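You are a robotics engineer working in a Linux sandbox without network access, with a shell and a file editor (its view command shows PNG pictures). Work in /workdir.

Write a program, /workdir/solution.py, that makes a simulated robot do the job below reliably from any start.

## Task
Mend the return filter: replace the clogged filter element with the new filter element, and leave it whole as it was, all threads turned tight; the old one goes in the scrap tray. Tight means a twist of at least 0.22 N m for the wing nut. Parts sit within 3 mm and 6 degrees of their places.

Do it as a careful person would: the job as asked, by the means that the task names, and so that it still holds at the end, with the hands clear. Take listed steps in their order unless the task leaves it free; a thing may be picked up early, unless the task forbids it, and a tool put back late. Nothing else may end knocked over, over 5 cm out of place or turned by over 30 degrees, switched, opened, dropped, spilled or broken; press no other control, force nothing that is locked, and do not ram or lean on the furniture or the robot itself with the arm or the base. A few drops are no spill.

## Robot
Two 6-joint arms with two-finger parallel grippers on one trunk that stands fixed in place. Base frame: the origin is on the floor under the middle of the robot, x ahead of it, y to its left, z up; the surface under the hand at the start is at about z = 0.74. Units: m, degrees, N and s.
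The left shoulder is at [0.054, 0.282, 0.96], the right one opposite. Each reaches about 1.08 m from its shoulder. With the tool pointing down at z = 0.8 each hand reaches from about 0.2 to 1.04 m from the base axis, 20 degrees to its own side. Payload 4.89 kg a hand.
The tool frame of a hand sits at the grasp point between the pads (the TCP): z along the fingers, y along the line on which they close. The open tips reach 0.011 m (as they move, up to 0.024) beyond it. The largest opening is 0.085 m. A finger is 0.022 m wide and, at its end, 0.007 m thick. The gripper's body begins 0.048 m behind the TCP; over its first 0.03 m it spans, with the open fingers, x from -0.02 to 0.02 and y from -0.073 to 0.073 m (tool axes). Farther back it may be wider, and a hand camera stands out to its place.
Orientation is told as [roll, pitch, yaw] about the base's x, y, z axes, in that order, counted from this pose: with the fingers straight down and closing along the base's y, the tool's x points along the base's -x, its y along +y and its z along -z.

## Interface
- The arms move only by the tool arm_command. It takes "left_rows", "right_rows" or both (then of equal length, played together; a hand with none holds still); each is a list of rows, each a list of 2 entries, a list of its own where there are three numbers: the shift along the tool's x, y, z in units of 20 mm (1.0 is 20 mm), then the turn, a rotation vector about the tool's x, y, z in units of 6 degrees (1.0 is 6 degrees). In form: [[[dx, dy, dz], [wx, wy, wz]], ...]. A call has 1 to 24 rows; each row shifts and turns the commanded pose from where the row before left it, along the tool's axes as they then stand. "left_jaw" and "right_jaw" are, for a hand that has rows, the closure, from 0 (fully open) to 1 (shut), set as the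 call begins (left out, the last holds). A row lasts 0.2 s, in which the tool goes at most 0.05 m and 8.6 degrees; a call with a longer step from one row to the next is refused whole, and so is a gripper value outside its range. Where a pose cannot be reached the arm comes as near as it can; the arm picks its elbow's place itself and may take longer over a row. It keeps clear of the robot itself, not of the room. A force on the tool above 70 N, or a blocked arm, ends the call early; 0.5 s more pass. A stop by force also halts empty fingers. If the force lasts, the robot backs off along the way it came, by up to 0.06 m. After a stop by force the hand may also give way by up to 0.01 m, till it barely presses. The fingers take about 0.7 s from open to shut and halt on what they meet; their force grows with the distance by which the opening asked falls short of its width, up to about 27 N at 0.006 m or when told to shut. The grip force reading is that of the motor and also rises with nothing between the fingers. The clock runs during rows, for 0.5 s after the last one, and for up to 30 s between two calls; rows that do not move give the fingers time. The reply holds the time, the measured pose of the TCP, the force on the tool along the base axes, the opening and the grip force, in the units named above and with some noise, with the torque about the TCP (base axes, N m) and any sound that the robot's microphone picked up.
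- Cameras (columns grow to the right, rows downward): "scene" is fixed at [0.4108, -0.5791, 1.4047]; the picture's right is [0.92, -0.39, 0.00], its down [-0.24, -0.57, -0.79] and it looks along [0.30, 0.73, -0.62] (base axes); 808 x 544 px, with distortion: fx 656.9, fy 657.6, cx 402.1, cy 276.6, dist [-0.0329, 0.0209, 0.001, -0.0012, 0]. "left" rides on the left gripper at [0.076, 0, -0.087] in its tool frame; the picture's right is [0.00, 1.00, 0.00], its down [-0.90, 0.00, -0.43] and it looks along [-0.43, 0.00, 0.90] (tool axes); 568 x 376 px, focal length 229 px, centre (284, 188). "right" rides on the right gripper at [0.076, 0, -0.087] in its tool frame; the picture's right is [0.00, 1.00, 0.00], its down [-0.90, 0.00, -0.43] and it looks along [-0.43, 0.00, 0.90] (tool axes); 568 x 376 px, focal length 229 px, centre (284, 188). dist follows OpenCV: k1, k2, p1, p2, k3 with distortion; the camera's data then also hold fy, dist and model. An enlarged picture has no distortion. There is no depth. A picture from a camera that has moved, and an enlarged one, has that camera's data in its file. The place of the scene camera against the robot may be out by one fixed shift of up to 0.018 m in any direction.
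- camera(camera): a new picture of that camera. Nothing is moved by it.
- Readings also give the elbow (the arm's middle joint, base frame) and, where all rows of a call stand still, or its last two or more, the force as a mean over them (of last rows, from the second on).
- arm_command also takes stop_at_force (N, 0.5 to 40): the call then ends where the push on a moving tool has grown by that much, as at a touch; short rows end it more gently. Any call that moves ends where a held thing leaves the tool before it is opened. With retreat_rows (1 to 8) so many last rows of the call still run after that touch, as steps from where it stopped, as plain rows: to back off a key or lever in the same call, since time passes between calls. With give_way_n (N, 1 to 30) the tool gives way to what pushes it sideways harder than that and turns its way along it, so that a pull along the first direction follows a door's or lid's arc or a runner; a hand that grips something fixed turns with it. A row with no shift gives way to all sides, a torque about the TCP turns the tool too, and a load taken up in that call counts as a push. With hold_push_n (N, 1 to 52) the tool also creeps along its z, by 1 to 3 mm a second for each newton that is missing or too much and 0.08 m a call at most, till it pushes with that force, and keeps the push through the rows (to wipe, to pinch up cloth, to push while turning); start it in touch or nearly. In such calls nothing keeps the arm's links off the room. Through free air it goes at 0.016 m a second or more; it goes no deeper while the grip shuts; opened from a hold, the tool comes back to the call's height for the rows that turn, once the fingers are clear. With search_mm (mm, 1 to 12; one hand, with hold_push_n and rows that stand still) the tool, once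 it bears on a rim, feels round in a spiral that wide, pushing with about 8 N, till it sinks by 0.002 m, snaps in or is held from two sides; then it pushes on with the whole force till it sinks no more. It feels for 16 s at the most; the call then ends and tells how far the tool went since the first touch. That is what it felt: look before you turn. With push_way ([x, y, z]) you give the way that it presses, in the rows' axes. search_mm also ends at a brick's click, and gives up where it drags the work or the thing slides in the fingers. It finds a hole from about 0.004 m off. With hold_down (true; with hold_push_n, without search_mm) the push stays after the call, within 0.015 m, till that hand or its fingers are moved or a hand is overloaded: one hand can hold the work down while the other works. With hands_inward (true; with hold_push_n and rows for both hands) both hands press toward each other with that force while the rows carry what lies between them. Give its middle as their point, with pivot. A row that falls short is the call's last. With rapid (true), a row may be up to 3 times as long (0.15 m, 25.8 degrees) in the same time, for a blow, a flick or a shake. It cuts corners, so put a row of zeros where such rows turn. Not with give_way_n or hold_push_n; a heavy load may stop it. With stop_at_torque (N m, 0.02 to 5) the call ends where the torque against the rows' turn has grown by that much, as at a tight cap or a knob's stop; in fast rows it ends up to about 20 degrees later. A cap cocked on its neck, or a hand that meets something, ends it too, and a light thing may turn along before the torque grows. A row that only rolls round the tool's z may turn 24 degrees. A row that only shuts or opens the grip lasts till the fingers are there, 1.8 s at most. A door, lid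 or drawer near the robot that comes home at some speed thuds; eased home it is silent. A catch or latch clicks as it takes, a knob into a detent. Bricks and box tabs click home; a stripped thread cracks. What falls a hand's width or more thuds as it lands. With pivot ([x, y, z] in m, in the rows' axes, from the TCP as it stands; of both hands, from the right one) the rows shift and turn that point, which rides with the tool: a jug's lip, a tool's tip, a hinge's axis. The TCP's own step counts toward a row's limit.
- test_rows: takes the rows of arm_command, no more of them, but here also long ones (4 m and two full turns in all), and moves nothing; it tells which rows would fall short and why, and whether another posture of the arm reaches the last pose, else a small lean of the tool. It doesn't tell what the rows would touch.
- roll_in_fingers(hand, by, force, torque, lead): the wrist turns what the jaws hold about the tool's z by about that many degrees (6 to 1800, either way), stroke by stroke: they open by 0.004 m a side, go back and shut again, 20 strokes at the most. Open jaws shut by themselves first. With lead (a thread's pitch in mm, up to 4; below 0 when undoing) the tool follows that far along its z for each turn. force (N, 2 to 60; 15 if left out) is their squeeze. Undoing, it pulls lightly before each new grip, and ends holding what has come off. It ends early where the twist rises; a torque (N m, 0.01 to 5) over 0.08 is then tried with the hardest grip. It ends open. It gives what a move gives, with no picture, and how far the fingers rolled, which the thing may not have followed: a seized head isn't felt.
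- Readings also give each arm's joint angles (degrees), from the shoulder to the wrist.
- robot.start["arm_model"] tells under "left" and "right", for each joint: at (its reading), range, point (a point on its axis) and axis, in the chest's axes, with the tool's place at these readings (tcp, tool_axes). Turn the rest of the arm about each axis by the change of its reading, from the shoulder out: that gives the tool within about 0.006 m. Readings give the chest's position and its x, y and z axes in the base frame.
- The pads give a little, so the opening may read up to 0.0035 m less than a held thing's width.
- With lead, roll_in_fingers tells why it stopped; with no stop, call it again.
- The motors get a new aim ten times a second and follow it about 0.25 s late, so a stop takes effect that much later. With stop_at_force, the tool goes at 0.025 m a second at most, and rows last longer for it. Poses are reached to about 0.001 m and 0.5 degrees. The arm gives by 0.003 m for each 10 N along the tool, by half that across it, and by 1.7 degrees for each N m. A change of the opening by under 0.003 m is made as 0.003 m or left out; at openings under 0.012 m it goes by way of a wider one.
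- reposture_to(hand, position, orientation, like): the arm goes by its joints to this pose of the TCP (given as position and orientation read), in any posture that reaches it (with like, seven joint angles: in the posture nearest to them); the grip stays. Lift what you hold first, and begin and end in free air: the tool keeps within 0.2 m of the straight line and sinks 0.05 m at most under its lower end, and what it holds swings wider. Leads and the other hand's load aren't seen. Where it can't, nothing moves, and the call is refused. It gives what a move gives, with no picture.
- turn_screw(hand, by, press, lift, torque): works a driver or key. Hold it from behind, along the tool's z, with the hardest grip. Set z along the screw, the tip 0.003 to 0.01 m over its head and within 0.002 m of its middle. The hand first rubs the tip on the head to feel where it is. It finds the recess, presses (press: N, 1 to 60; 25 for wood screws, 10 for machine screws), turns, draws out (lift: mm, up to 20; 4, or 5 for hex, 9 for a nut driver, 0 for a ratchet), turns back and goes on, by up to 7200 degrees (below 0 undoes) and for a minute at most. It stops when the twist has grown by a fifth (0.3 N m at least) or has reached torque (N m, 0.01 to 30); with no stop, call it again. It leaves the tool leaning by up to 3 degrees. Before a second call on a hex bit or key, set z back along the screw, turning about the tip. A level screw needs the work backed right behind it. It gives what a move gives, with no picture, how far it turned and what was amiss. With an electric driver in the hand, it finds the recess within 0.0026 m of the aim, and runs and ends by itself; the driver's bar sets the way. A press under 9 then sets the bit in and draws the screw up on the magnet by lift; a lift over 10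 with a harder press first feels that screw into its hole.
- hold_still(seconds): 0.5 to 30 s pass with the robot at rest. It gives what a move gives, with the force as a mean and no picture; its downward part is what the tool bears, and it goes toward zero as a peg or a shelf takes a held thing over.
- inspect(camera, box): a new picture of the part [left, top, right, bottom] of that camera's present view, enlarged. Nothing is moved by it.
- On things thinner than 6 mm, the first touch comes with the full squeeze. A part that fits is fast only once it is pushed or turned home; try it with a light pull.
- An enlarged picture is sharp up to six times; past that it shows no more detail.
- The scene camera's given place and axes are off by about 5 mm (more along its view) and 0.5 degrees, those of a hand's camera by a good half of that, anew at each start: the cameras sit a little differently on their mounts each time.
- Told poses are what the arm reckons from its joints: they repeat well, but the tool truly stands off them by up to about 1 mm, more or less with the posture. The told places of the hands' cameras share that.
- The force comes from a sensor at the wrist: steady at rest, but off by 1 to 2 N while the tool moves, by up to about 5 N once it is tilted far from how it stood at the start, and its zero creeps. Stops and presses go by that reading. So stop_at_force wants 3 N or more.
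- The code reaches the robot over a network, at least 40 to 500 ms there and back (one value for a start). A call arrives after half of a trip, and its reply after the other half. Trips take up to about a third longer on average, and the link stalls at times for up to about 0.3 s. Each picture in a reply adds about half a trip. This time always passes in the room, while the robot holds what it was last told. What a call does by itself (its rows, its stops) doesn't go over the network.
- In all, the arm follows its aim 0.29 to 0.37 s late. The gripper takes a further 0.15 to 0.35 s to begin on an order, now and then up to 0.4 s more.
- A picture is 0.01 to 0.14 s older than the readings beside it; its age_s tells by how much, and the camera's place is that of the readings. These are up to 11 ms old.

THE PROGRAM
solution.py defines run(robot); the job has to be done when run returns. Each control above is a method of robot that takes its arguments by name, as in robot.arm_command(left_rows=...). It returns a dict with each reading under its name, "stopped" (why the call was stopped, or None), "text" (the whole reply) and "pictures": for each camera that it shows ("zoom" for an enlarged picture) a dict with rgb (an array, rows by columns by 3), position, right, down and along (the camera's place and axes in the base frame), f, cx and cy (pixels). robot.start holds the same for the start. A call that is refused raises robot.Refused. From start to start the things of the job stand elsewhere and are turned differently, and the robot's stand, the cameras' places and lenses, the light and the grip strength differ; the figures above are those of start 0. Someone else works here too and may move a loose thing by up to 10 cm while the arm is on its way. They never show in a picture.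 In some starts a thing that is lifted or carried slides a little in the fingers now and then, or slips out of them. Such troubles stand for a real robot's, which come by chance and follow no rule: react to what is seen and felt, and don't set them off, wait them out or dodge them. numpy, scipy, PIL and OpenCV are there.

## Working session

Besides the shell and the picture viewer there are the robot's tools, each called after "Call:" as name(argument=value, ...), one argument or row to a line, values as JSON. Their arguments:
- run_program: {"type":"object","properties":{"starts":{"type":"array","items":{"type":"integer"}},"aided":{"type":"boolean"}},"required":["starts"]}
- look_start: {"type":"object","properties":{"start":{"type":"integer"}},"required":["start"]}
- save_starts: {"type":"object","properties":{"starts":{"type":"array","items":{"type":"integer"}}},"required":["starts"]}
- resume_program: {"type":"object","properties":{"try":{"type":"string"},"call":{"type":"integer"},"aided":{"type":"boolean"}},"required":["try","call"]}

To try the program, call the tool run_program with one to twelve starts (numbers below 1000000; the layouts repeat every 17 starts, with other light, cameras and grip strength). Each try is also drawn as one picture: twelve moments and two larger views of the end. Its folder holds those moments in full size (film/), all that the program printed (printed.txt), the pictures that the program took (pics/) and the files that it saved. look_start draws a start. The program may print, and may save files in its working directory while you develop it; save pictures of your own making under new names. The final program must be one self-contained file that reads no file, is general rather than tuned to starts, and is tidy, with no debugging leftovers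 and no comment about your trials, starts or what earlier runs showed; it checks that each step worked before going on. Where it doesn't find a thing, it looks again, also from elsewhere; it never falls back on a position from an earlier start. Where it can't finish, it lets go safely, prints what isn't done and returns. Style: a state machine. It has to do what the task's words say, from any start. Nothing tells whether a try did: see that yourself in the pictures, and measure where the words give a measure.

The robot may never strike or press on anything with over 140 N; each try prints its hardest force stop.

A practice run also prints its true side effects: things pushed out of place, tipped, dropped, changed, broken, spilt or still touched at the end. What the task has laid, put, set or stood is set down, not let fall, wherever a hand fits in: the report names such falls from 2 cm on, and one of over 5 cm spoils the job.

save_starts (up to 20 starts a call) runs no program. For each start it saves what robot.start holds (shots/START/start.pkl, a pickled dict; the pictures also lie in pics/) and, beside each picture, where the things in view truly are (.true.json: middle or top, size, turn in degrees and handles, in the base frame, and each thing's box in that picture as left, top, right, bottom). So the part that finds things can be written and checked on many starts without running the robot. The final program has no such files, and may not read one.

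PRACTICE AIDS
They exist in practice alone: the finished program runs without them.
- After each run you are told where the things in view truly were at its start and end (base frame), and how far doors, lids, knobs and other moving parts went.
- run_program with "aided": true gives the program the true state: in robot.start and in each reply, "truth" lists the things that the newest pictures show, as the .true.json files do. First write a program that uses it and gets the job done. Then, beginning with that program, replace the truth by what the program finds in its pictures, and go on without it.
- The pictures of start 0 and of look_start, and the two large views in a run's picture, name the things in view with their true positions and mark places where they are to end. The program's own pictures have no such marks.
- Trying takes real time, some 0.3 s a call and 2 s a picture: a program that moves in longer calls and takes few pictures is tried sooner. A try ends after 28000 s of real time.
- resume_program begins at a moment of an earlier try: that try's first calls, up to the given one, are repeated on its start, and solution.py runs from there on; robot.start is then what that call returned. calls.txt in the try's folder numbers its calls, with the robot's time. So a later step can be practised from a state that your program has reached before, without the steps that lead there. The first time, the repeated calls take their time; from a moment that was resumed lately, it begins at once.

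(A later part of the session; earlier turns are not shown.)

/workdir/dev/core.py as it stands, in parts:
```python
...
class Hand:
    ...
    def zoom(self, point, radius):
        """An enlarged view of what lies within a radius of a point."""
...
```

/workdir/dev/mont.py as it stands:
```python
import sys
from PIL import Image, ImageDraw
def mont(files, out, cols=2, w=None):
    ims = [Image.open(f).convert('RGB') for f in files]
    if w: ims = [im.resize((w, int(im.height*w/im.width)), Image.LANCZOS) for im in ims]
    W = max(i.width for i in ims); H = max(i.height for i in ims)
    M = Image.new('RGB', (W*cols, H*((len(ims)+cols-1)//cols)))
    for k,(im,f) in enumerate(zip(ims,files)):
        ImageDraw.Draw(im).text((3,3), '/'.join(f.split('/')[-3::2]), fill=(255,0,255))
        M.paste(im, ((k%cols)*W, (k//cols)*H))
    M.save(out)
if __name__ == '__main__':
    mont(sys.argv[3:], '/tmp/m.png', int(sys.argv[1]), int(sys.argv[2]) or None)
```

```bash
        """Take a part from the table, unless it turns out to lie beyond this hand's reach."""
        self.rise(hand)
        hand.open(part.width + 0.02)
        self.locate(hand, part)
        foot = self.lying[part]
        if not hand.calibrated:
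            foot = self.calibrate(hand, part.rings, foot + part.face * UP) - part.face * UP
        if hand.spare_reach(foot + 0.05 * UP) < -0.003:
            return
        yaws = range(-90, 91, 15)
        if part is NUT:
            wings = self.wings(hand, foot)
            yaws = [yaw for yaw in (wings - 180, wings) if abs(yaw) < 130]
        yaw = max(yaws, key=lambda yaw: min(0.012, self.clearance(part, foot, yaw)) - 2e-5 * abs(yaw))
        self.travel(hand, foot, yaw)
        hand.move(foot + (part.face + 0.045) * UP)
        _, fit = hand.see(part.rings, foot + part.face * UP, 0.006)
        if fit.score < GOOD_FIT:
            raise Setback(f"the {part.name} is no longer where it was")
        foot = at_level(fit.centre, foot[2])
        self.grasp(hand, part, foot)
        del self.lying[part]
        self.take_load(hand, part, foot)
        self.rise(hand)

    def clearance(self, part, foot, yaw):
        """How near the gripper comes to other things when it takes a part at this yaw."""
        things = [(self.stud, 0.075, TABLE + 0.05), (self.stud, 0.03, STUD_TIP),
                  (self.tray, 0.085, TRAY_RIM)]
        things += [(place, (WING_SPAN if other is NUT else other.width) / 2, TABLE + other.face + 0.008)
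                   for other, place in self.lying.items() if other is not part]
        length = finger_length(part.width)
        fingers = [(0, side * (part.width / 2 + 0.013), 0.012, -length) for side in (1, -1)]
        tool = turned(UP, yaw) @ TOOL_DOWN
        return min((apart(foot + tool @ (x, y, 0), place) - radius - size
                    for x, y, radius, height in fingers + list(GRIPPER)
                    for place, size, top in things
                    if foot[2] + part.grip + length + height < top + 0.005), default=1.0)

    @staticmethod
    def grasp(hand, part, foot):
        """Bring the open fingers down around a part, and close them on it."""
        target = foot + (part.grip + finger_length(part.width)) * UP
        above = target + (part.face - part.grip + 0.004) * UP
        hand.move(above)
        if hand.move(target, step=0.004, stop_at_force=6):
            raise Setback(f"something is in the way at the {part.name}")
        hand.close()
        if abs(hand.read("opening") - part.width) > 0.003:
            raise Setback(f"the fingers didn't close on the {part.name}")

    @staticmethod
    def take_load(hand, part, foot):
        hand.load, hand.hold = part, (foot[2] - hand.position[2]) * UP

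    def lift_off(self, hand, part, foot):
        """Draw the gripped part straight up off the stud."""
        self.take_load(hand, self.stack.pop(), foot)
        self.stud_fresh = False
        hand.lift(0.02, step=0.005)
        self.rise(hand)

    def check_hold(self, hand):
        """See how the load sits in the fingers now. False if it sits askew or doesn't show."""
        part = hand.load
        face = hand.position + hand.hold + part.face * UP
        slack = hand.hold[2] + part.face + finger_length(part.width)
        drops = np.arange(-0.002, min(slack, 0.02), 0.001)
        view, fit = hand.see(part.rings, face, 0.005, drops, hinge=hand.axes[:, 1])
        if fit.score < GOOD_FIT:
            return False
        upright = abs(fit.tilt) < 1.0 + 0.05 / part.width
        if upright:
            fit = fit_rings(view, part.rings, fit.centre, 0.001, (-0.0003, 0.0003))
        hand.hold = fit.centre - part.face * UP - hand.position
        return upright

    def lay_out(self, hand, within=None):
        """Set the load down on a bare spot near the filter, well within the hands' reach."""
        part = hand.load
        cost = apart(self.spots, self.stud)
        cost += 20 * np.maximum(0, 0.16 - cost)
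        for other, foot in self.lying.items():
            gap = 0.15 if HOUSING in (part, other) else 0.11 if {OLD, NEW} & {part, other} else 0.09
            cost += 20 * np.maximum(0, gap - apart(self.spots, foot))
        cost += 20 * np.maximum(0, 0.15 - apart(self.spots, self.tray))
        for user in within or {hand, self.main}:
            cost += 5 * np.maximum(0, apart(self.spots, user.base) + 0.11 - reach_at(CLEAR))
        for _ in range(min(6, len(cost))):
            spot = self.spots[cost.argmin()]
            self.travel(hand, spot)
            plan = Plan(hand.picture(), spot, 0.06, 0.002)
            if bare_table(plan)[apart(plan.points, spot) < 0.025].all():
                self.set_down(hand, spot)
                return
            cost[apart(self.spots, spot) < 0.08] = math.inf
        raise Setback(f"there is no room for the {part.name}")

    def set_down(self, hand, spot):
        """Lower the load until it stands on a spot, and let go."""
        part = hand.load
        self.travel(hand, spot)
        self.check_hold(hand)
        slack = hand.hold[2] + part.face + finger_length(part.width)
        target = spot - hand.hold
        hand.move(target + (min(slack, 0.02) + 0.006) * UP, step=0.03)
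        hand.lower_to_touch(target[2] - 0.005, 0.0018)
        foot = hand.position + hand.hold
        if not -0.004 < foot[2] - spot[2] < slack + 0.003:
            raise Setback(f"the {part.name} didn't come to stand")
        self.lying[part] = at_level(foot, foot[2] if abs(foot[2] - spot[2]) < 0.002 else spot[2])
        hand.open(part.width + 0.02)

    # ------------------------------------------------------------ work on the stud

    def thread(self, hand, seat):
        """Lower the load over the stud to its seat, easing it aside where it catches."""
        part = hand.load
        aim = self.stud - hand.hold
        end = seat - hand.hold[2]
        self.stud_fresh = False
        hand.move(aim + 0.011 * UP)
        idle, _ = hand.feel()
        hand.move(aim + 0.005 * UP)
        for _ in range(5):
            entered = max(aim[2] - 0.008, end - 0.004)
            caught = hand.position[2] > entered and hand.lower_to_touch(entered, 0.0015)
            if not caught and hand.position[2] > end + 0.01:
                caught = hand.lower_to_touch(end + 0.008, 0.003)
            if not caught:
                hand.lower_to_touch(end - 0.004, 0.0015)
            if abs(hand.position[2] - end) < (0.0025 if part is NUT else 0.0018):
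                return
            hand.lift(-0.001)
            push = at_level(hand.feel()[0] - idle, 0)
            if np.linalg.norm(push) < 0.6:
                break
            hand.move(hand.position + 0.004 * UP + 0.0006 * push / np.linalg.norm(push))
        raise Setback(f"the {part.name} doesn't go down on the stud")

    def wings(self, hand, foot):
        face = foot + NUT.face * UP
        angle = wing_angle(hand.zoom(face + 0.004 * UP, 0.028), face)
        if angle is None:
            raise Setback("the nut's wings are not to be seen")
        return angle

    def come_to_nut(self, hand):
        """Get the open hand over the nut on the stud; returns the nut's foot."""
        hand.open(WING_SPAN + 0.013)
        if apart(hand.position, self.stud) > 0.005:
            self.travel(hand, self.stud)
        drops = np.arange(-THREAD - 0.002, 0.0011, 0.001)
        _, fit = hand.see(NUT.rings, self.stud, 0.003, drops)
        if fit.score < GOOD_FIT:
            raise Setback("the wing nut is not to be seen on the stud")
        return at_level(self.stud, max(TABLE + NUT.seat, fit.centre[2] - NUT.face))

    def grip_nut(self, hand, foot, near_yaw):
        """Take the nut by its hub with the wings along the pads; returns the idle torque."""
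        hand.open(WING_SPAN + 0.013)
        yaw = half_turn_near(self.wings(hand, foot), near_yaw)
        target = foot + (NUT.grip + finger_length(NUT.width)) * UP
        if hand.position[2] > target[2] + 0.004:
            hand.move(target + 0.012 * UP)
            if hand.move(target, step=0.004, stop_at_force=6):
                raise Setback("something is in the way at the wing nut")
        hand.move(target, yaw)
        idle = hand.read("ft_torque")[2]
        hand.close()
        if abs(hand.read("opening") - NUT.width) > 0.003:
            raise Setback("the fingers didn't close on the wing nut")
        return idle

    @staticmethod
    def turn_nut(hand, foot, yaw, **options):
        """Turn the gripped nut to a yaw, following its thread; returns its foot then."""
        before = hand.yaw
        lowest = TABLE + NUT.seat - foot[2]
        hand.lift(max(lowest, PITCH * (yaw - before) / 360), yaw=yaw, **options)
        return foot + max(lowest, PITCH * (hand.yaw - before) / 360) * UP

    @staticmethod
    def nut_on_thread(hand):
        """Whether the gripped nut resists a light pull. If so, the pull is taken back."""
        idle, _ = hand.feel()
        pulled = 0.0
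        while pulled < 0.004:
            hand.lift(0.0011)
            pulled += 0.0011
            if hand.feel()[0][2] - idle[2] < -2.0:
                hand.lift(-pulled)
                return True
        return False

    def start_nut(self, hand):
        """Set the nut on the stud's tip and turn it until the thread holds it."""
        self.thread(hand, TABLE + NUT.seat + THREAD)
        hand.lift(-0.0008)
        self.turn_nut(hand, hand.position + hand.hold, -90)
        hand.lift(0.0008)
        hand.open(WING_SPAN + 0.013)
        self.stack.append(NUT)


def run(robot):
    Job(robot).run()
E
cat > dev/harness.py <<'E'


# ======== development harness (not part of the program) ========
import pickle as _pk, time as _time, traceback as _tb
np.set_printoptions(precision=4, suppress=True, linewidth=200)
_LOG = []
def _log(*a):
    _LOG.append(' '.join(str(x) for x in a))
    if len(_LOG) % 20 == 0: _flush()
def _flush():
    open('log.txt', 'w').write('\n'.join(_LOG) + '\n')
    _pk.dump(_FITS, open('fits.pkl', 'wb'))
_FITS = []
_N = dict(call=0, zoom=0, truth=[])
class _Proxy:
    def __init__(s, robot): s._r = robot; s.start = robot.start; s.Refused = robot.Refused
    def __getattr__(s, name):
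        f = getattr(s._r, name)
        def call(**k):
            try: r = f(**k)
            except Exception as e:
                _log('  REFUSED', name, e); raise
            _N['call'] += 1
            if name in ('inspect', 'camera'):
                if name == 'inspect':
                    _N['zoom'] += 1; r['pictures']['zoom']['n'] = _N['zoom']
                _N['truth'] = r.get('truth', []); _N['reply'] = {k: v for k, v in r.items() if k != 'pictures'}
                _log(f"{_N['call']} {name} z{_N['zoom']} {k.get('box','')}")
                return r
            h = 'left' if 'left_rows' in k else 'right' if 'right_rows' in k else _N.get('h', 'left'); _N['h'] = h
            rows = k.get(h + '_rows', [])
            d = np.sum([x[0] for x in rows], 0) * 20 if rows else 0; w = np.sum([x[1] for x in rows], 0) * 6 if rows else 0
            extra = [l for l in r['text'].split('\n') if l.strip() and not l.startswith(('left_', 'right_', 'clock', 'chest', 'left joints', 'right joints', 'truth')) and 'changed by as much' not in l and 'mean' not in l[:40]]
            _log(f"{_N['call']} t={r['clock']:.0f} {h[0]} n{len(rows)} d={np.round(d,1)} w={np.round(w,1)}", *(f'{a[-6:]}={b:.2f}' for a, b in k.items() if 'rows' not in a),
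                 f"p={r[h+'_position']} o={r[h+'_orientation']} F={r[h+'_ft_force']} Tz={r[h+'_ft_torque'][2]} op={r[h+'_opening']} g={r[h+'_grasp_force']}",
                 ('STOP ' + str(r['stopped'])[:90]) if r['stopped'] else '', ' | '.join(e[:110] for e in extra if not (r['stopped'] and str(r['stopped'])[:20] in e)))
            return r
        return call
def _name(rings):
    for n, v in globals().items():
        if isinstance(v, Part) and v.rings is rings and n != 'NEW': return 'ELEM' if n == 'OLD' else n
    return 'STUD' if rings is STUD_RINGS else 'FILTER' if rings is FILTER_RINGS else '?'
_fit = fit_rings
def fit_rings(view, rings, guess, span, drops=(0.0,), hinge=None):
    f = _fit(view, rings, guess, span, drops, hinge)
    n = _name(rings); key = dict(ELEM='element', STUD='head', FILTER='head').get(n, n.lower())
    tr = [t for t in _N['truth'] if key in t['name'] and t.get('centre') is not None and not (key == 'element' and 'spring' in t['name'])]
    tr = min(tr, key=lambda t: apart(t['centre'], f.centre)) if tr else None
    _log(f"      FIT {n} z{view.picture.get('n')} score={f.score:.2f} c={f.centre} dg={np.round((f.centre-guess)*1000,2)} tilt={f.tilt:.1f}", f"T {tr['centre']} {tr.get('foot_top_z')} tilt {tr.get('tilt')}" if tr else '')
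    _FITS.append(dict(n=view.picture.get('n'), name=n, place=view.place, axes=view.axes, guess=guess, span=span, drops=drops, hinge=hinge, fit=tuple(f), truth=tr, reply=_N.get('reply'), where=[x.name for x in _tb.extract_stack()[-5:-1]]))
    return f
def _wrap(owner, name, show=None):
    f = getattr(owner, name) if owner is not None else globals()[name]
    static = owner is not None and isinstance(owner.__dict__[name], staticmethod)
    def g(*a, **k):
        if show is None: _log('>>', name, *[x.name if isinstance(x, Part) else x.side for x in a if isinstance(x, (Part, Hand))])
        try: r = f(*a, **k)
        except Setback as e:
            if not hasattr(e, 'told'): e.told = True; _log('!! SETBACK', name, e)
            raise
        if show: _log('     ', name, show(r, *a))
        return r
    if owner is None: globals()[name] = g
    else: setattr(owner, name, staticmethod(g) if static else g)
for _n in 'survey align undo strip scrap build tighten check recover give_up pick lay_out set_down thread locate start_nut grasp calibrate'.split(): _wrap(Job, _n)
_wrap(Job, 'check_hold', lambda r, j, h: f'{h.load.name} {r} HOLD tool={np.round(h.axes.T@h.hold*1000,2)} nominal={1000*(h.load.grip+finger_length(h.load.width)):.2f}')
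_wrap(Job, 'nut_on_thread', lambda r, *a: r)
_wrap(None, 'wing_angle', lambda r, *a: (r, [t['yaw'] for t in _N['truth'] if 'nut' in t['name']], [t['foot_top_z'][0] for t in _N['truth'] if 'nut' in t['name']], round(a[1][2]-.011, 4)))
_wrap(None, 'solve_mount', lambda r, *a: (np.round(r[0][:3]*1000, 2), np.round(np.degrees(r[0][3:]), 2), r[1], round(r[2]*1000, 2)))
_wrap(None, 'find_tray', lambda r, *a: r)
_wrap(None, 'likely_places', lambda r, *a: [np.round(p[:2], 3).tolist() for p in r])
_run = run
def run(robot):
    try: _run(_Proxy(robot))
    except BaseException:
        _log(_tb.format_exc()); raise
    finally: _flush()
E
cat > dev/build.sh <<'E'
#!/bin/sh
cd /workdir; cat dev/core.py dev/harness.py > solution.py; python3 -c "import solution" && echo built
E
chmod +x dev/build.sh; dev/build.sh
cat > /tmp/a.py <<'E'
import sys,time,glob,re,pickle; sys.path.insert(0,'/workdir/dev')
from vt import load
from core import *
np.set_printoptions(precision=2,suppress=True,linewidth=200)
M=pickle.load(open('/tmp/mounts.pkl','rb'))
for s in (1,3,5,6,8,9,11,13,14,15,16):
    d=f'/workdir/runs/010_start{s}/'
    txt=open(d+'printed.txt').read()
    c=np.array(eval(re.search(r'T wing nut (\[.*?\])',txt).group(1))[:2]+[.881])
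    z=sorted(glob.glob(d+'pics/*zoom.png'))
    o=[]; t=time.time()
    for f in z[:4]:
        v=View(load(f),M[s]); r=fit_rings(v,FILTER_RINGS,c,0.004); o.append((round(r.score,2),wing_angle(v,r.centre)))
    r=fit_rings(View(load(z[0]),np.zeros(6)),FILTER_RINGS,c,0.014,UNSURE_DEPTH)
    v=View(load(glob.glob(d+'pics/002_left.png')[0]),np.zeros(6))
    print(s,*o,r.score.round(2),[(p[:2]-c[:2]).round(3).tolist() for p in likely_places(v,FILTER_RINGS,np.array([.75,0,.881]),0.5)][:2],round(time.time()-t,1))
E
python3 /tmp/a.py
```

```text
built
1 (np.float64(0.68), 90.0) (np.float64(0.69), 90.0) (np.float64(0.66), 90.0) (np.float64(0.69), 90.0) 0.73 [[-0.001, 0.004], [-0.014, 0.012]] 1.9
3 (np.float64(0.76), 90.0) (np.float64(0.82), 90.0) (np.float64(0.68), 90.0) (np.float64(0.74), 90.0) 0.77 [[0.0, 0.0], [-0.013, 0.008]] 2.0
5 (np.float64(0.75), 90.0) (np.float64(0.66), 90.0) (np.float64(0.65), 90.0) (np.float64(0.8), 90.0) 0.81 [[0.0, 0.003], [-0.006, 0.017]] 2.0
6 (np.float64(0.78), 90.0) (np.float64(0.72), 90.0) (np.float64(0.62), 90.0) (np.float64(0.71), 90.0) 0.82 [[0.001, 0.001], [0.155, -0.065]] 1.9
8 (np.float64(0.72), 90.0) (np.float64(0.6), 90.0) (np.float64(0.58), 90.0) (np.float64(0.69), 90.0) 0.77 [[-0.005, 0.003], [-0.016, 0.014]] 2.1
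9 (np.float64(0.75), 90.0) (np.float64(0.69), 90.0) (np.float64(0.71), 90.0) (np.float64(0.72), 90.0) 0.77 [[0.002, 0.002], [-0.007, 0.017]] 2.1
11 (np.float64(0.81), 90.0) (np.float64(0.76), 90.0) (np.float64(0.69), 90.0) (np.float64(0.82), 90.0) 0.89 [[0.001, -0.004], [-0.013, 0.002]] 2.0
13 (np.float64(0.67), 90.0) (np.float64(0.61), 90.0) (np.float64(0.52), 90.0) (np.float64(0.72), 90.0) 0.73 [[-0.004, 0.003], [0.362, -0.087]] 2.1
14 (np.float64(0.73), 90.0) (np.float64(0.74), 90.0) (np.float64(0.66), 90.0) (np.float64(0.65), 90.0) 0.76 [[0.001, 0.003], [-0.012, 0.011]] 2.1
15 (np.float64(0.68), 90.0) (np.float64(0.67), 90.0) (np.float64(0.61), 90.0) (np.float64(0.71), 90.0) 0.75 [[-0.001, -0.003], [-0.017, 0.006]] 2.1
16 (np.float64(0.65), 90.0) (np.float64(0.61), 90.0) (np.float64(0.61), 90.0) (np.float64(0.65), 90.0) 0.72 [[0.002, -0.001], [-0.016, 0.024]] 2.1
```

Call:
run_program(
  starts=[0,1,5,15],
  aided=true,
)

```text
start 0: the program ran to its end; ended at 518 s after 353 calls; force stops 0; side effects: none; picture: runs/011_start0/film.png
truly, at the start (base frame, m): new filter element middle [0.828, 0.149, 0.762], turned 99.0 degrees; filter housing middle [0.685, 0.04, 0.82], turned -90.0 degrees; sealing collar middle [0.685, 0.04, 0.866], turned -90.0 degrees; wing nut middle [0.685, 0.04, 0.879], turned -90.0 degrees; filter scrap top [0.725, -0.185, 0.744], turned -90.0 degrees; scrap tray middle [0.725, -0.185, 0.757], turned -90.0 degrees; filter head middle [0.685, 0.04, 0.814], turned -90.0 degrees
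truly, at the end (base frame, m): new filter element middle [0.828, 0.149, 0.762], turned 99.0 degrees; bypass disc middle [0.685, 0.04, 0.833], turned -90.0 degrees; magnet ring middle [0.685, 0.04, 0.841], turned -90.0 degrees; element spring middle [0.685, 0.04, 0.851], turned -90.0 degrees; filter housing middle [0.481, -0.16, 0.783], turned -90.0 degrees; sealing collar middle [0.53, 0.079, 0.743], turned -90.0 degrees; wing nut middle [0.671, 0.199, 0.749], turned 89.0 degrees; clogged filter element middle [0.685, 0.04, 0.807], turned -90.0 degrees; filter scrap top [0.725, -0.185, 0.744], turned -90.0 degrees; scrap tray middle [0.725, -0.185, 0.757], turned -90.0 degrees
STRIP: there is no room for the filter housing
RECOVER: there is no room for the filter housing
RECOVER: there is no room for the filter housing
RECOVER: there is no room for the filter housing
RECOVER: there is no room for the filter housing
RECOVER: there is no room for the filter housing
RECOVER: there is no room for the filter housing
RECOVER: there is no room for the filter housing
RECOVER: there is no room for the filter housing
RECOVER: there is no room for the filter housing
RECOVER: there is no room for the filter housing
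RECOVER: there is no room for the filter housing
RECOVER: there is no room for the filter housing
RECOVER: there is no room for the filter housing
RECOVER: there is no room for the filter housing
Not done: the clogged filter element isn't in the scrap tray.
Not done: the new filter element isn't in its place.
Not done: the filter housing isn't in its place.
Not done: the sealing collar isn't in its place.
Not done: the wing nut isn't in its place.
Not done: the wing nut hasn't been tightened.

start 1: the program ran to its end; ended at 603 s after 355 calls; force stops 0; side effects: none; picture: runs/011_start1/film.png
truly, at the start (base frame, m): new filter element middle [0.707, 0.223, 0.762], turned -97.0 degrees; filter housing middle [0.835, 0.09, 0.82], turned -90.0 degrees; sealing collar middle [0.835, 0.09, 0.866], turned -90.0 degrees; wing nut middle [0.835, 0.09, 0.879], turned -90.0 degrees; filter scrap top [0.875, -0.135, 0.744], turned -90.0 degrees
truly, at the end (base frame, m): new filter element middle [0.707, 0.223, 0.762], turned -97.0 degrees; bypass disc middle [0.835, 0.09, 0.833], turned -90.0 degrees; magnet ring middle [0.835, 0.09, 0.841], turned -90.0 degrees; element spring middle [0.835, 0.09, 0.851], turned -90.0 degrees; filter housing middle [0.58, 0.309, 0.783], turned -90.0 degrees; sealing collar middle [0.67, 0.088, 0.743], turned -90.0 degrees; wing nut middle [0.72, -0.022, 0.749], turned 90.0 degrees; clogged filter element middle [0.835, 0.09, 0.807], turned -90.0 degrees; filter scrap top [0.875, -0.135, 0.744], turned -90.0 degrees
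STRIP: there is no room for the filter housing
RECOVER: there is no room for the filter housing
RECOVER: there is no room for the filter housing
RECOVER: there is no room for the filter housing
RECOVER: there is no room for the filter housing
RECOVER: there is no room for the filter housing
RECOVER: there is no room for the filter housing
RECOVER: there is no room for the filter housing
RECOVER: there is no room for the filter housing
RECOVER: there is no room for the filter housing
RECOVER: there is no room for the filter housing
RECOVER: there is no room for the filter housing
RECOVER: there is no room for the filter housing
RECOVER: there is no room for the filter housing
RECOVER: there is no room for the filter housing
Not done: the clogged filter element isn't in the scrap tray.
Not done: the new filter element isn't in its place.
Not done: the filter housing isn't in its place.
Not done: the sealing collar isn't in its place.
Not done: the wing nut isn't in its place.
Not done: the wing nut hasn't been tightened.

start 5: the program ran to its end; ended at 432 s after 351 calls; force stops 0; side effects: none; picture: runs/011_start5/film.png
truly, at the start (base frame, m): new filter element middle [0.646, 0.044, 0.762], turned 147.0 degrees; filter housing middle [0.735, -0.01, 0.82], turned -90.0 degrees; sealing collar middle [0.735, -0.01, 0.866], turned -90.0 degrees; wing nut middle [0.735, -0.01, 0.879], turned -90.0 degrees; filter scrap top [0.775, -0.235, 0.744], turned -90.0 degrees; scrap tray middle [0.775, -0.235, 0.757], turned -90.0 degrees; filter head middle [0.735, -0.01, 0.814], turned -90.0 degrees
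truly, at the end (base frame, m): new filter element middle [0.646, 0.044, 0.762], turned 147.0 degrees; bypass disc middle [0.735, -0.01, 0.833], turned -90.0 degrees; magnet ring middle [0.735, -0.01, 0.841], turned -90.0 degrees; element spring middle [0.735, -0.01, 0.851], turned -90.0 degrees; filter housing middle [0.551, -0.26, 0.783], turned -89.0 degrees; sealing collar middle [0.581, -0.05, 0.743], turned -90.0 degrees; wing nut middle [0.641, -0.14, 0.749], turned 90.0 degrees; clogged filter element middle [0.735, -0.01, 0.807], turned -90.0 degrees; filter scrap top [0.775, -0.235, 0.744], turned -90.0 degrees; scrap tray middle [0.775, -0.235, 0.757], turned -90.0 degrees
STRIP: there is no room for the filter housing
RECOVER: there is no room for the filter housing
RECOVER: there is no room for the filter housing
RECOVER: there is no room for the filter housing
RECOVER: there is no room for the filter housing
RECOVER: there is no room for the filter housing
RECOVER: there is no room for the filter housing
RECOVER: there is no room for the filter housing
RECOVER: there is no room for the filter housing
RECOVER: there is no room for the filter housing
RECOVER: there is no room for the filter housing
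RECOVER: there is no room for the filter housing
RECOVER: there is no room for the filter housing
RECOVER: there is no room for the filter housing
RECOVER: there is no room for the filter housing
Not done: the clogged filter element isn't in the scrap tray.
Not done: the new filter element isn't in its place.
Not done: the filter housing isn't in its place.
Not done: the sealing collar isn't in its place.
Not done: the wing nut isn't in its place.
Not done: the wing nut hasn't been tightened.

start 15: the program ran to its end; ended at 825 s after 649 calls; force stops 0; side effects: none; picture: runs/011_start15/film.png
truly, at the start (base frame, m): new filter element middle [0.869, 0.311, 0.762], turned 1.0 degrees; filter housing middle [0.885, 0.09, 0.82], turned -90.0 degrees; sealing collar middle [0.885, 0.09, 0.866], turned -90.0 degrees; wing nut middle [0.885, 0.09, 0.879], turned -90.0 degrees; filter scrap top [0.925, -0.135, 0.744], turned -90.0 degrees
truly, at the end (base frame, m): new filter element middle [0.886, 0.09, 0.807], turned 1.0 degrees; bypass disc middle [0.886, 0.09, 0.833], turned -90.0 degrees; magnet ring middle [0.886, 0.089, 0.841], turned -89.0 degrees; element spring middle [0.753, 0.279, 0.749], turned -10.0 degrees; filter housing middle [0.632, 0.076, 0.783], turned -89.0 degrees; sealing collar middle [0.769, 0.201, 0.743], turned -90.0 degrees; wing nut middle [0.74, 0.021, 0.749], turned -90.0 degrees; clogged filter element middle [0.924, -0.136, 0.766], turned -90.0 degrees; filter scrap top [0.925, -0.135, 0.744], turned -90.0 degrees
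STRIP: the filter housing slipped out
STRIP: the element spring didn't come to stand
RECOVER: the element spring didn't come to stand
RECOVER: the element spring didn't come to stand
RECOVER: the element spring slipped out
RECOVER: the element spring is not to be seen
BUILD: the element spring is not to be seen
BUILD: the element spring is not to be seen
BUILD: the element spring is not to be seen
BUILD: the element spring is not to be seen
BUILD: the element spring is not to be seen
BUILD: the element spring is not to be seen
BUILD: the element spring is not to be seen
BUILD: the element spring is not to be seen
BUILD: the element spring is not to be seen
Not done: the element spring isn't in its place.
Not done: the filter housing isn't in its place.
Not done: the sealing collar isn't in its place.
Not done: the wing nut isn't in its place.
Not done: the wing nut hasn't been tightened.
```

```bash
cd /workdir; cp runs/011_start15/log.txt /tmp/l15 2>/dev/null || ls runs/011_start15; grep -n ">>\|!!\|HOLD\|STOP" /tmp/l15 | cut -c1-230 | head -90
```

```text
1:>> survey
20:>> align
22:>> calibrate left
43:>> undo
146:>> lay_out left
149:>> set_down left
154:      check_hold wing nut True HOLD tool=[ 0.71 -0.25 27.6 ] nominal=27.42
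156:113 t=176 l n11 d=[ 0.   0.  18.8] w=[0. 0. 0.] _force=3.50 p=[0.7394, 0.0207, 0.7683] o=[0.0, 0.1, 90.0] F=[0.1, -0.9, -0.7] Tz=-0.02 op=0.0168 g=28.0 STOP stopped in row 11 (left hand): the force on the tool changed by as mu
157:114 t=177 l n4 d=[0.  0.  5.7] w=[0. 0. 0.] _force=3.50 p=[0.7394, 0.0207, 0.7683] o=[0.0, 0.1, 90.0] F=[0.2, -0.7, -0.6] Tz=0.0 op=0.0168 g=27.9 STOP stopped in row 3 (left hand): the force on the tool changed by as much as w
159:>> strip
167:>> grasp left sealing collar
173:>> lay_out left
176:>> set_down left
181:      check_hold sealing collar True HOLD tool=[ 0.68 -0.83 24.55] nominal=25.70
183:131 t=203 l n11 d=[ 0.   0.  18.1] w=[0. 0. 0.] _force=3.50 p=[0.7704, 0.2001, 0.7653] o=[-0.2, 0.1, 0.1] F=[-0.1, -1.4, -0.1] Tz=0.0 op=0.0228 g=27.3 STOP stopped in row 10 (left hand): the force on the tool changed by as muc
184:132 t=204 l n4 d=[0.  0.  5.8] w=[0. 0. 0.] _force=3.50 p=[0.7704, 0.2001, 0.7653] o=[-0.2, 0.1, 0.1] F=[0.2, -1.3, -0.7] Tz=0.0 op=0.0228 g=28.1 STOP stopped in row 3 (left hand): the force on the tool changed by as much as w
186:>> strip
194:>> grasp left filter housing
200:>> lay_out left
203:146 t=227 l n7 d=[ -20.1 -230.     0.6] w=[0. 0. 0.] p=[0.6414, 0.0055, 0.9739] o=[0.2, -0.1, 0.2] F=[0.6, -1.1, -1.7] Tz=-0.04 op=0.0053 g=2.1 STOP stopped in row 4 (left hand): the held thing left the tool; the commanded pos
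204:!! SETBACK lay_out the filter housing slipped out
205:>> recover
208:>> locate left filter housing
216:>> strip
223:>> grasp left element spring
229:>> lay_out left
232:>> set_down left
237:      check_hold element spring True HOLD tool=[-4.14 -0.41 31.35] nominal=25.89
240:!! SETBACK set_down the element spring didn't come to stand
241:>> recover
244:>> lay_out left
247:>> set_down left
252:      check_hold element spring True HOLD tool=[-7.17 -0.83 34.05] nominal=25.89
255:!! SETBACK set_down the element spring didn't come to stand
256:>> recover
259:>> lay_out left
262:>> set_down left
267:      check_hold element spring True HOLD tool=[-7.45 -0.91 34.18] nominal=25.89
270:!! SETBACK set_down the element spring didn't come to stand
271:>> recover
274:>> lay_out left
277:>> set_down left
282:      check_hold element spring True HOLD tool=[-7.53 -0.97 34.28] nominal=25.89
283:190 t=290 l n6 d=[  7.    0.3 152.7] w=[0. 0. 0.] p=[0.7532, 0.2912, 0.783] o=[0.1, -0.1, 0.2] F=[0.7, -1.5, -1.7] Tz=-0.04 op=0.0 g=21.6 STOP stopped in row 6 (left hand): the held thing left the tool; the commanded pose is n
284:!! SETBACK set_down the element spring slipped out
285:>> recover
289:>> locate left element spring
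335:!! SETBACK locate the element spring is not to be seen
336:>> recover
339:>> strip
346:>> grasp left magnet ring
352:>> lay_out left
355:>> set_down left
360:      check_hold magnet ring True HOLD tool=[ 0.   -0.66 23.44] nominal=25.03
362:235 t=339 l n11 d=[ 0.   0.  18.7] w=[0. 0. 0.] _force=3.50 p=[0.6809, 0.2207, 0.7643] o=[0.0, -0.1, 0.2] F=[0.6, -1.3, -1.2] Tz=-0.03 op=0.032 g=27.7 STOP stopped in row 10 (left hand): the force on the tool changed by as muc
363:236 t=341 l n4 d=[0.  0.  5.9] w=[0. 0. 0.] _force=3.50 p=[0.6809, 0.2206, 0.7643] o=[0.0, -0.1, 0.2] F=[0.9, -1.4, -1.0] Tz=-0.02 op=0.032 g=28.4 STOP stopped in row 3 (left hand): the force on the tool changed by as much as 
365:>> strip
373:>> grasp left bypass disc
379:>> lay_out left
382:>> set_down left
387:      check_hold bypass disc True HOLD tool=[ 0.08 -0.75 22.97] nominal=23.84
389:253 t=368 l n10 d=[ 0.   0.  17.9] w=[0. 0. 0.] _force=3.50 p=[0.6802, -0.069, 0.7639] o=[0.0, -0.1, 0.2] F=[1.1, -1.0, -0.5] Tz=-0.03 op=0.0421 g=27.9 STOP stopped in row 9 (left hand): the force on the tool changed by as muc
390:254 t=369 l n4 d=[0.  0.  5.9] w=[0. 0. 0.] _force=3.50 p=[0.6802, -0.069, 0.7639] o=[0.0, -0.1, 0.2] F=[0.9, -1.0, -0.2] Tz=-0.02 op=0.0421 g=27.9 STOP stopped in row 3 (left hand): the force on the tool changed by as much as
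392:>> strip
400:>> grasp left clogged filter element
406:>> scrap
407:>> lay_out left
410:>> set_down left
415:      check_hold clogged filter element True HOLD tool=[ 0.23 -0.96 50.85] nominal=50.99
417:271 t=398 l n15 d=[ 0.   0.  26.4] w=[0. 0. 0.] _force=3.50 p=[0.6302, -0.1694, 0.7917] o=[0.2, -0.1, 0.2] F=[0.6, -1.5, -0.2] Tz=0.0 op=0.0444 g=27.9 STOP stopped in row 14 (left hand): the force on the tool changed by as muc
418:272 t=400 l n4 d=[0.  0.  5.9] w=[0. 0. 0.] _force=3.50 p=[0.6302, -0.1694, 0.7917] o=[0.2, -0.1, 0.2] F=[0.8, -1.4, -0.5] Tz=0.0 op=0.0444 g=27.5 STOP stopped in row 3 (left hand): the force on the tool changed by as much as 
422:>> pick right clogged filter element
424:>> locate right clogged filter element
428:>> calibrate right
453:>> grasp right clogged filter element
461:>> set_down right
466:      check_hold clogged filter element True HOLD tool=[ 1.23  0.72 50.11] nominal=50.99
468:303 t=450 r n15 d=[ 0.   0.  26.9] w=[0. 0. 0.] _force=3.50 p=[0.9252, -0.1359, 0.7959] o=[0.0, -0.2, -0.1] F=[-0.8, 0.3, 1.0] Tz=0.0 op=0.0444 g=27.6 STOP stopped in row 14 (right hand): the force on the tool changed by as mu
469:304 t=452 r n4 d=[0.  0.  6.8] w=[0. 0. 0.] _force=3.50 p=[0.9252, -0.1359, 0.7959] o=[0.0, -0.2, -0.1] F=[-0.1, 0.2, 0.7] Tz=0.01 op=0.0444 g=27.5 STOP stopped in row 3 (right hand): the force on the tool changed by as much a
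471:>> locate right clogged filter element
476:>> build
481:>> pick left new filter element
483:>> locate left new filter element
491:>> grasp left new filter element
500:      check_hold new filter element True HOLD tool=[ 0.97 -0.7  50.22] nominal=50.99
501:>> thread left
508:330 t=498 l n9 d=[ 0.   0.  12.3] w=[0. 0. 0.] _force=3.50 p=[0.8869, 0.0888, 0.8362] o=[0.1, -0.1, 0.2] F=[0.5, -1.4, -1.6] Tz=-0.01 op=0.0444 g=27.5 STOP stopped in row 7 (left hand): the force on the tool changed by as much
509:331 t=500 l n4 d=[0. 0. 5.] w=[0. 0. 0.] _force=3.50 p=[0.8869, 0.0889, 0.8362] o=[0.2, -0.1, 0.2] F=[0.4, -1.5, -1.5] Tz=-0.02 op=0.0444 g=27.5 STOP stopped in row 3 (left hand): the force on the tool changed by as much as wa
515:>> build
516:>> pick left bypass disc
```

```bash
cd /workdir; sed -n '186,240p' /tmp/l15 | cut -c1-210; ls runs/011_start15/pics | wc -l; cat > dev/zp.py <<'E'
import sys,glob
z=sorted(glob.glob(f'/workdir/runs/{sys.argv[1]}/pics/*zoom.png'),key=lambda f:int(f.split('/')[-1].split('_')[0]))
print(' '.join(z[int(n)-1] for n in sys.argv[2:]))
E
```

```text
>> strip
134 t=208 l n7 d=[   0.     0.  -162.7] w=[0. 0. 0.] p=[0.77, 0.2005, 0.9272] o=[-0.2, 0.1, 0.1] F=[0.7, -1.6, -2.1] Tz=-0.02 op=0.0423 g=0.0  
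135 t=210 l n5 d=[-116.  -112.7   -0.8] w=[0. 0. 0.] p=[0.8857, 0.0877, 0.9286] o=[-0.1, 0.1, 0.1] F=[0.3, -1.7, -1.1] Tz=-0.02 op=0.0423 g=0.0  
136 t=211 l n1 d=[0 0 0] w=[0 0 0] ft_jaw=0.07 p=[0.8859, 0.088, 0.9285] o=[-0.2, 0.1, 0.1] F=[0.5, -1.0, -1.1] Tz=-0.03 op=0.0796 g=0.0  
137 inspect z26 [236, 171, 330, 234]
      FIT STUD z26 score=0.82 c=[0.886  0.0876 0.881 ] dg=[-0.08 -0.16  0.  ] tilt=0.0 T [0.885, 0.089, 0.814] [0.748, 0.881] tilt 0
138 inspect z27 [221, 147, 345, 229]
      FIT HOUSING z27 score=0.94 c=[0.8856 0.0876 0.863 ] dg=[-0.47 -0.25  0.  ] tilt=0.0 T [0.885, 0.089, 0.82] [0.778, 0.863] tilt 0
>> grasp left filter housing
139 t=213 l n2 d=[ 0.3 -0.4 42.2] w=[0. 0. 0.] p=[0.8857, 0.0883, 0.8868] o=[-0.2, 0.2, 0.1] F=[1.2, -1.6, -1.4] Tz=-0.02 op=0.0796 g=0.0  
140 t=216 l n10 d=[ 0.1 -0.7 36.5] w=[0. 0. 0.] _force=6.00 p=[0.8858, 0.0868, 0.8498] o=[-0.2, 0.2, 0.1] F=[0.5, -0.8, -0.5] Tz=-0.04 op=0.0796 g=0.2  
141 t=218 l n1 d=[0 0 0] w=[0 0 0] ft_jaw=1.00 p=[0.8861, 0.0878, 0.8501] o=[-0.1, 0.1, 0.1] F=[-0.2, 3.8, 0.6] Tz=-0.04 op=0.0589 g=27.8  
142 t=220 l n5 d=[  0.   0. -20.] w=[0. 0. 0.] p=[0.8863, 0.0868, 0.8686] o=[-0.1, 0.1, 0.1] F=[0.5, 1.9, -3.6] Tz=-0.03 op=0.0589 g=27.5  
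143 t=222 l n5 d=[   7.1    2.9 -104.5] w=[0. 0. 0.] p=[0.8785, 0.0892, 0.9735] o=[0.0, 0.2, 0.1] F=[0.4, -0.8, -3.9] Tz=-0.01 op=0.0589 g=27.5  
>> lay_out left
144 t=225 l n8 d=[248.5  40.8   0.4] w=[0. 0. 0.] p=[0.6299, 0.13, 0.9737] o=[-0.1, 0.1, 0.1] F=[0.9, -0.8, -3.7] Tz=-0.02 op=0.0589 g=27.4  
145 camera z27 
146 t=227 l n7 d=[ -20.1 -230.     0.6] w=[0. 0. 0.] p=[0.6414, 0.0055, 0.9739] o=[0.2, -0.1, 0.2] F=[0.6, -1.1, -1.7] Tz=-0.04 op=0.0053 g=2.1 STOP stopped in row 4 (left hand): the held thing left the tool; t
!! SETBACK lay_out the filter housing slipped out
>> recover
147 t=229 l n0 d=0 w=0 econds=1.50 p=[0.6413, 0.0058, 0.9742] o=[0.1, -0.1, 0.2] F=[0.3, -1.3, -1.6] Tz=-0.04 op=0.0 g=21.2  
148 t=231 l n1 d=[0 0 0] w=[0 0 0] ft_jaw=0.07 p=[0.6413, 0.0057, 0.9742] o=[0.1, -0.1, 0.2] F=[0.7, -1.3, -1.9] Tz=-0.03 op=0.0791 g=0.1  
>> locate left filter housing
149 t=232 l n2 d=[ 0.   0.1 46.2] w=[0. 0. 0.] p=[0.6411, 0.0057, 0.928] o=[0.1, -0.1, 0.2] F=[0.6, -1.3, -1.4] Tz=-0.01 op=0.0791 g=0.0  
150 inspect z28 [212, 120, 355, 215]
      FIT HOUSING z28 score=0.07 c=[0.6476 0.0177 0.825 ] dg=[ 6.28 11.91  0.  ] tilt=0.0 T [0.632, 0.076, 0.783] [0.74, 0.825] tilt 0
151 inspect z29 [43, 0, 524, 318]
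      likely_places [[0.633, 0.075]]
152 inspect z30 [303, 120, 424, 200]
      FIT HOUSING z30 score=0.96 c=[0.6328 0.0747 0.825 ] dg=[-0.08  0.02  0.  ] tilt=0.0 T [0.632, 0.076, 0.783] [0.74, 0.825] tilt 0
>> strip
153 t=236 l n8 d=[-244.9   81.9    0. ] w=[0. 0. 0.] p=[0.886, 0.0884, 0.9282] o=[0.0, -0.1, 0.1] F=[0.3, -0.4, -1.5] Tz=0.0 op=0.0791 g=0.1  
154 t=237 l n1 d=[0 0 0] w=[0 0 0] ft_jaw=0.55 p=[0.8861, 0.0886, 0.928] o=[0.1, -0.1, 0.2] F=[0.7, -1.0, -0.9] Tz=-0.02 op=0.038 g=0.0  
155 inspect z31 [234, 171, 329, 234]
      FIT STUD z31 score=0.80 c=[0.8858 0.0877 0.881 ] dg=[-0.16  0.06  0.  ] tilt=0.0 T [0.885, 0.089, 0.814] [0.748, 0.881] tilt 0
156 inspect z32 [234, 155, 329, 218]
      FIT SPRING z32 score=0.49 c=[0.8852 0.0879 0.857 ] dg=[-0.76  0.21  0.  ] tilt=0.0 T [0.885, 0.089, 0.851] [0.845, 0.857] tilt 0
>> grasp left element spring
157 t=239 l n2 d=[ 0.9 -0.7 42.6] w=[0. 0. 0.] p=[0.8853, 0.0878, 0.8864] o=[0.1, -0.1, 0.2] F=[0.9, -1.1, -1.2] Tz=-0.02 op=0.038 g=0.1  
158 t=241 l n4 d=[ 0.1  0.1 15.5] w=[0. 0. 0.] _force=6.00 p=[0.8852, 0.0877, 0.8702] o=[0.1, -0.1, 0.2] F=[0.9, -1.2, -1.2] Tz=-0.01 op=0.038 g=0.0  
159 t=242 l n1 d=[0 0 0] w=[0 0 0] ft_jaw=1.00 p=[0.8852, 0.0877, 0.8703] o=[0.1, -0.1, 0.2] F=[1.1, -1.3, -1.6] Tz=-0.02 op=0.0179 g=27.9  
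160 t=244 l n5 d=[  0.   0. -20.] w=[0. 0. 0.] p=[0.8847, 0.0875, 0.89] o=[0.1, -0.1, 0.2] F=[1.0, -0.3, -2.5] Tz=-0.02 op=0.0179 g=27.6  
161 t=246 l n2 d=[  0.   0. -38.] w=[0. 0. 0.] p=[0.885, 0.0875, 0.9279] o=[0.1, -0.1, 0.2] F=[0.4, -1.5, -2.5] Tz=-0.03 op=0.0179 g=27.9  
>> lay_out left
162 t=249 l n7 d=[125.  202.5  -0.1] w=[0. 0. 0.] p=[0.7594, 0.2888, 0.9283] o=[0.1, -0.1, 0.2] F=[0.1, -1.1, -1.5] Tz=-0.02 op=0.0179 g=28.4  
163 camera z32 
>> set_down left
164 t=251 l n1 d=[-0.6  1.2  0.3] w=[0. 0. 0.] p=[0.76, 0.2897, 0.9284] o=[0.1, -0.1, 0.2] F=[0.4, -0.9, -1.2] Tz=-0.02 op=0.0179 g=27.4  
165 inspect z33 [234, 195, 332, 259]
      FIT SPRING z33 score=0.70 c=[0.7641 0.2894 0.9092] dg=[ 4.1  -0.29 -5.93] tilt=-0.1 T [0.76, 0.291, 0.909] [0.903, 0.915] tilt 0
      FIT SPRING z33 score=0.64 c=[0.7642 0.2894 0.9091] dg=[ 0.1  -0.05 -0.11] tilt=0.0 T [0.76, 0.291, 0.909] [0.903, 0.915] tilt 0
      check_hold element spring True HOLD tool=[-4.14 -0.41 31.35] nominal=25.89
166 t=254 l n5 d=[  4.2   0.6 146. ] w=[0. 0. 0.] p=[0.7563, 0.2912, 0.7817] o=[0.0, -0.2, 0.2] F=[0.3, -1.3, -1.4] Tz=0.0 op=0.0179 g=27.7  
167 t=257 l n9 d=[ 0.   0.  15.4] w=[0. 0. 0.] _force=3.50 p=[0.7565, 0.2911, 0.7668] o=[0.1, -0.2, 0.2] F=[0.2, -1.3, -1.8] Tz=-0.03 op=0.0179 g=28.3  
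!! SETBACK set_down the element spring didn't come to stand
578
```

```bash
cd /workdir; sed -n '283,296p' /tmp/l15 | cut -c1-200; python3 dev/mont.py 3 0 $(python3 dev/zp.py 011_start15 32 33 36 37 38) $(ls runs/011_start1/pics/*_left.png | sed -n 6p)
```

```text
190 t=290 l n6 d=[  7.    0.3 152.7] w=[0. 0. 0.] p=[0.7532, 0.2912, 0.783] o=[0.1, -0.1, 0.2] F=[0.7, -1.5, -1.7] Tz=-0.04 op=0.0 g=21.6 STOP stopped in row 6 (left hand): the held thing left the too
!! SETBACK set_down the element spring slipped out
>> recover
191 t=292 l n0 d=0 w=0 econds=1.50 p=[0.7532, 0.2912, 0.783] o=[0.1, -0.1, 0.2] F=[0.9, -1.3, -1.7] Tz=-0.04 op=0.0 g=21.5  
192 t=294 l n1 d=[0 0 0] w=[0 0 0] ft_jaw=0.55 p=[0.7532, 0.2911, 0.7831] o=[0.1, -0.1, 0.2] F=[0.9, -1.5, -1.7] Tz=-0.02 op=0.038 g=0.0  
193 t=296 l n6 d=[   0.     0.  -144.9] w=[0. 0. 0.] p=[0.7531, 0.2912, 0.9285] o=[0.1, -0.2, 0.2] F=[0.0, -1.7, -1.9] Tz=-0.04 op=0.038 g=0.1  
>> locate left element spring
194 t=297 l n1 d=[-0.1  0.   0.5] w=[0. 0. 0.] p=[0.7532, 0.2912, 0.9273] o=[0.1, -0.1, 0.2] F=[0.7, -1.9, -1.6] Tz=-0.02 op=0.038 g=0.0  
195 inspect z37 [236, 116, 331, 179]
      FIT SPRING z37 score=0.11 c=[0.7503 0.2794 0.752 ] dg=[ -2.9  -11.79   0.  ] tilt=0.0 T [0.753, 0.279, 0.749] [0.738, 0.76] tilt 90
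196 inspect z38 [100, 1, 467, 244]
      likely_places [[0.765, 0.204]]
197 t=299 l n4 d=[  70.     0.  -100.7] w=[0. 0. 0.] p=[0.6825, 0.2906, 1.0282] o=[0.0, -0.2, 0.2] F=[0.5, -2.1, -1.4] Tz=-0.04 op=0.038 g=0.0  
198 inspect z39 [237, 140, 331, 203]
```

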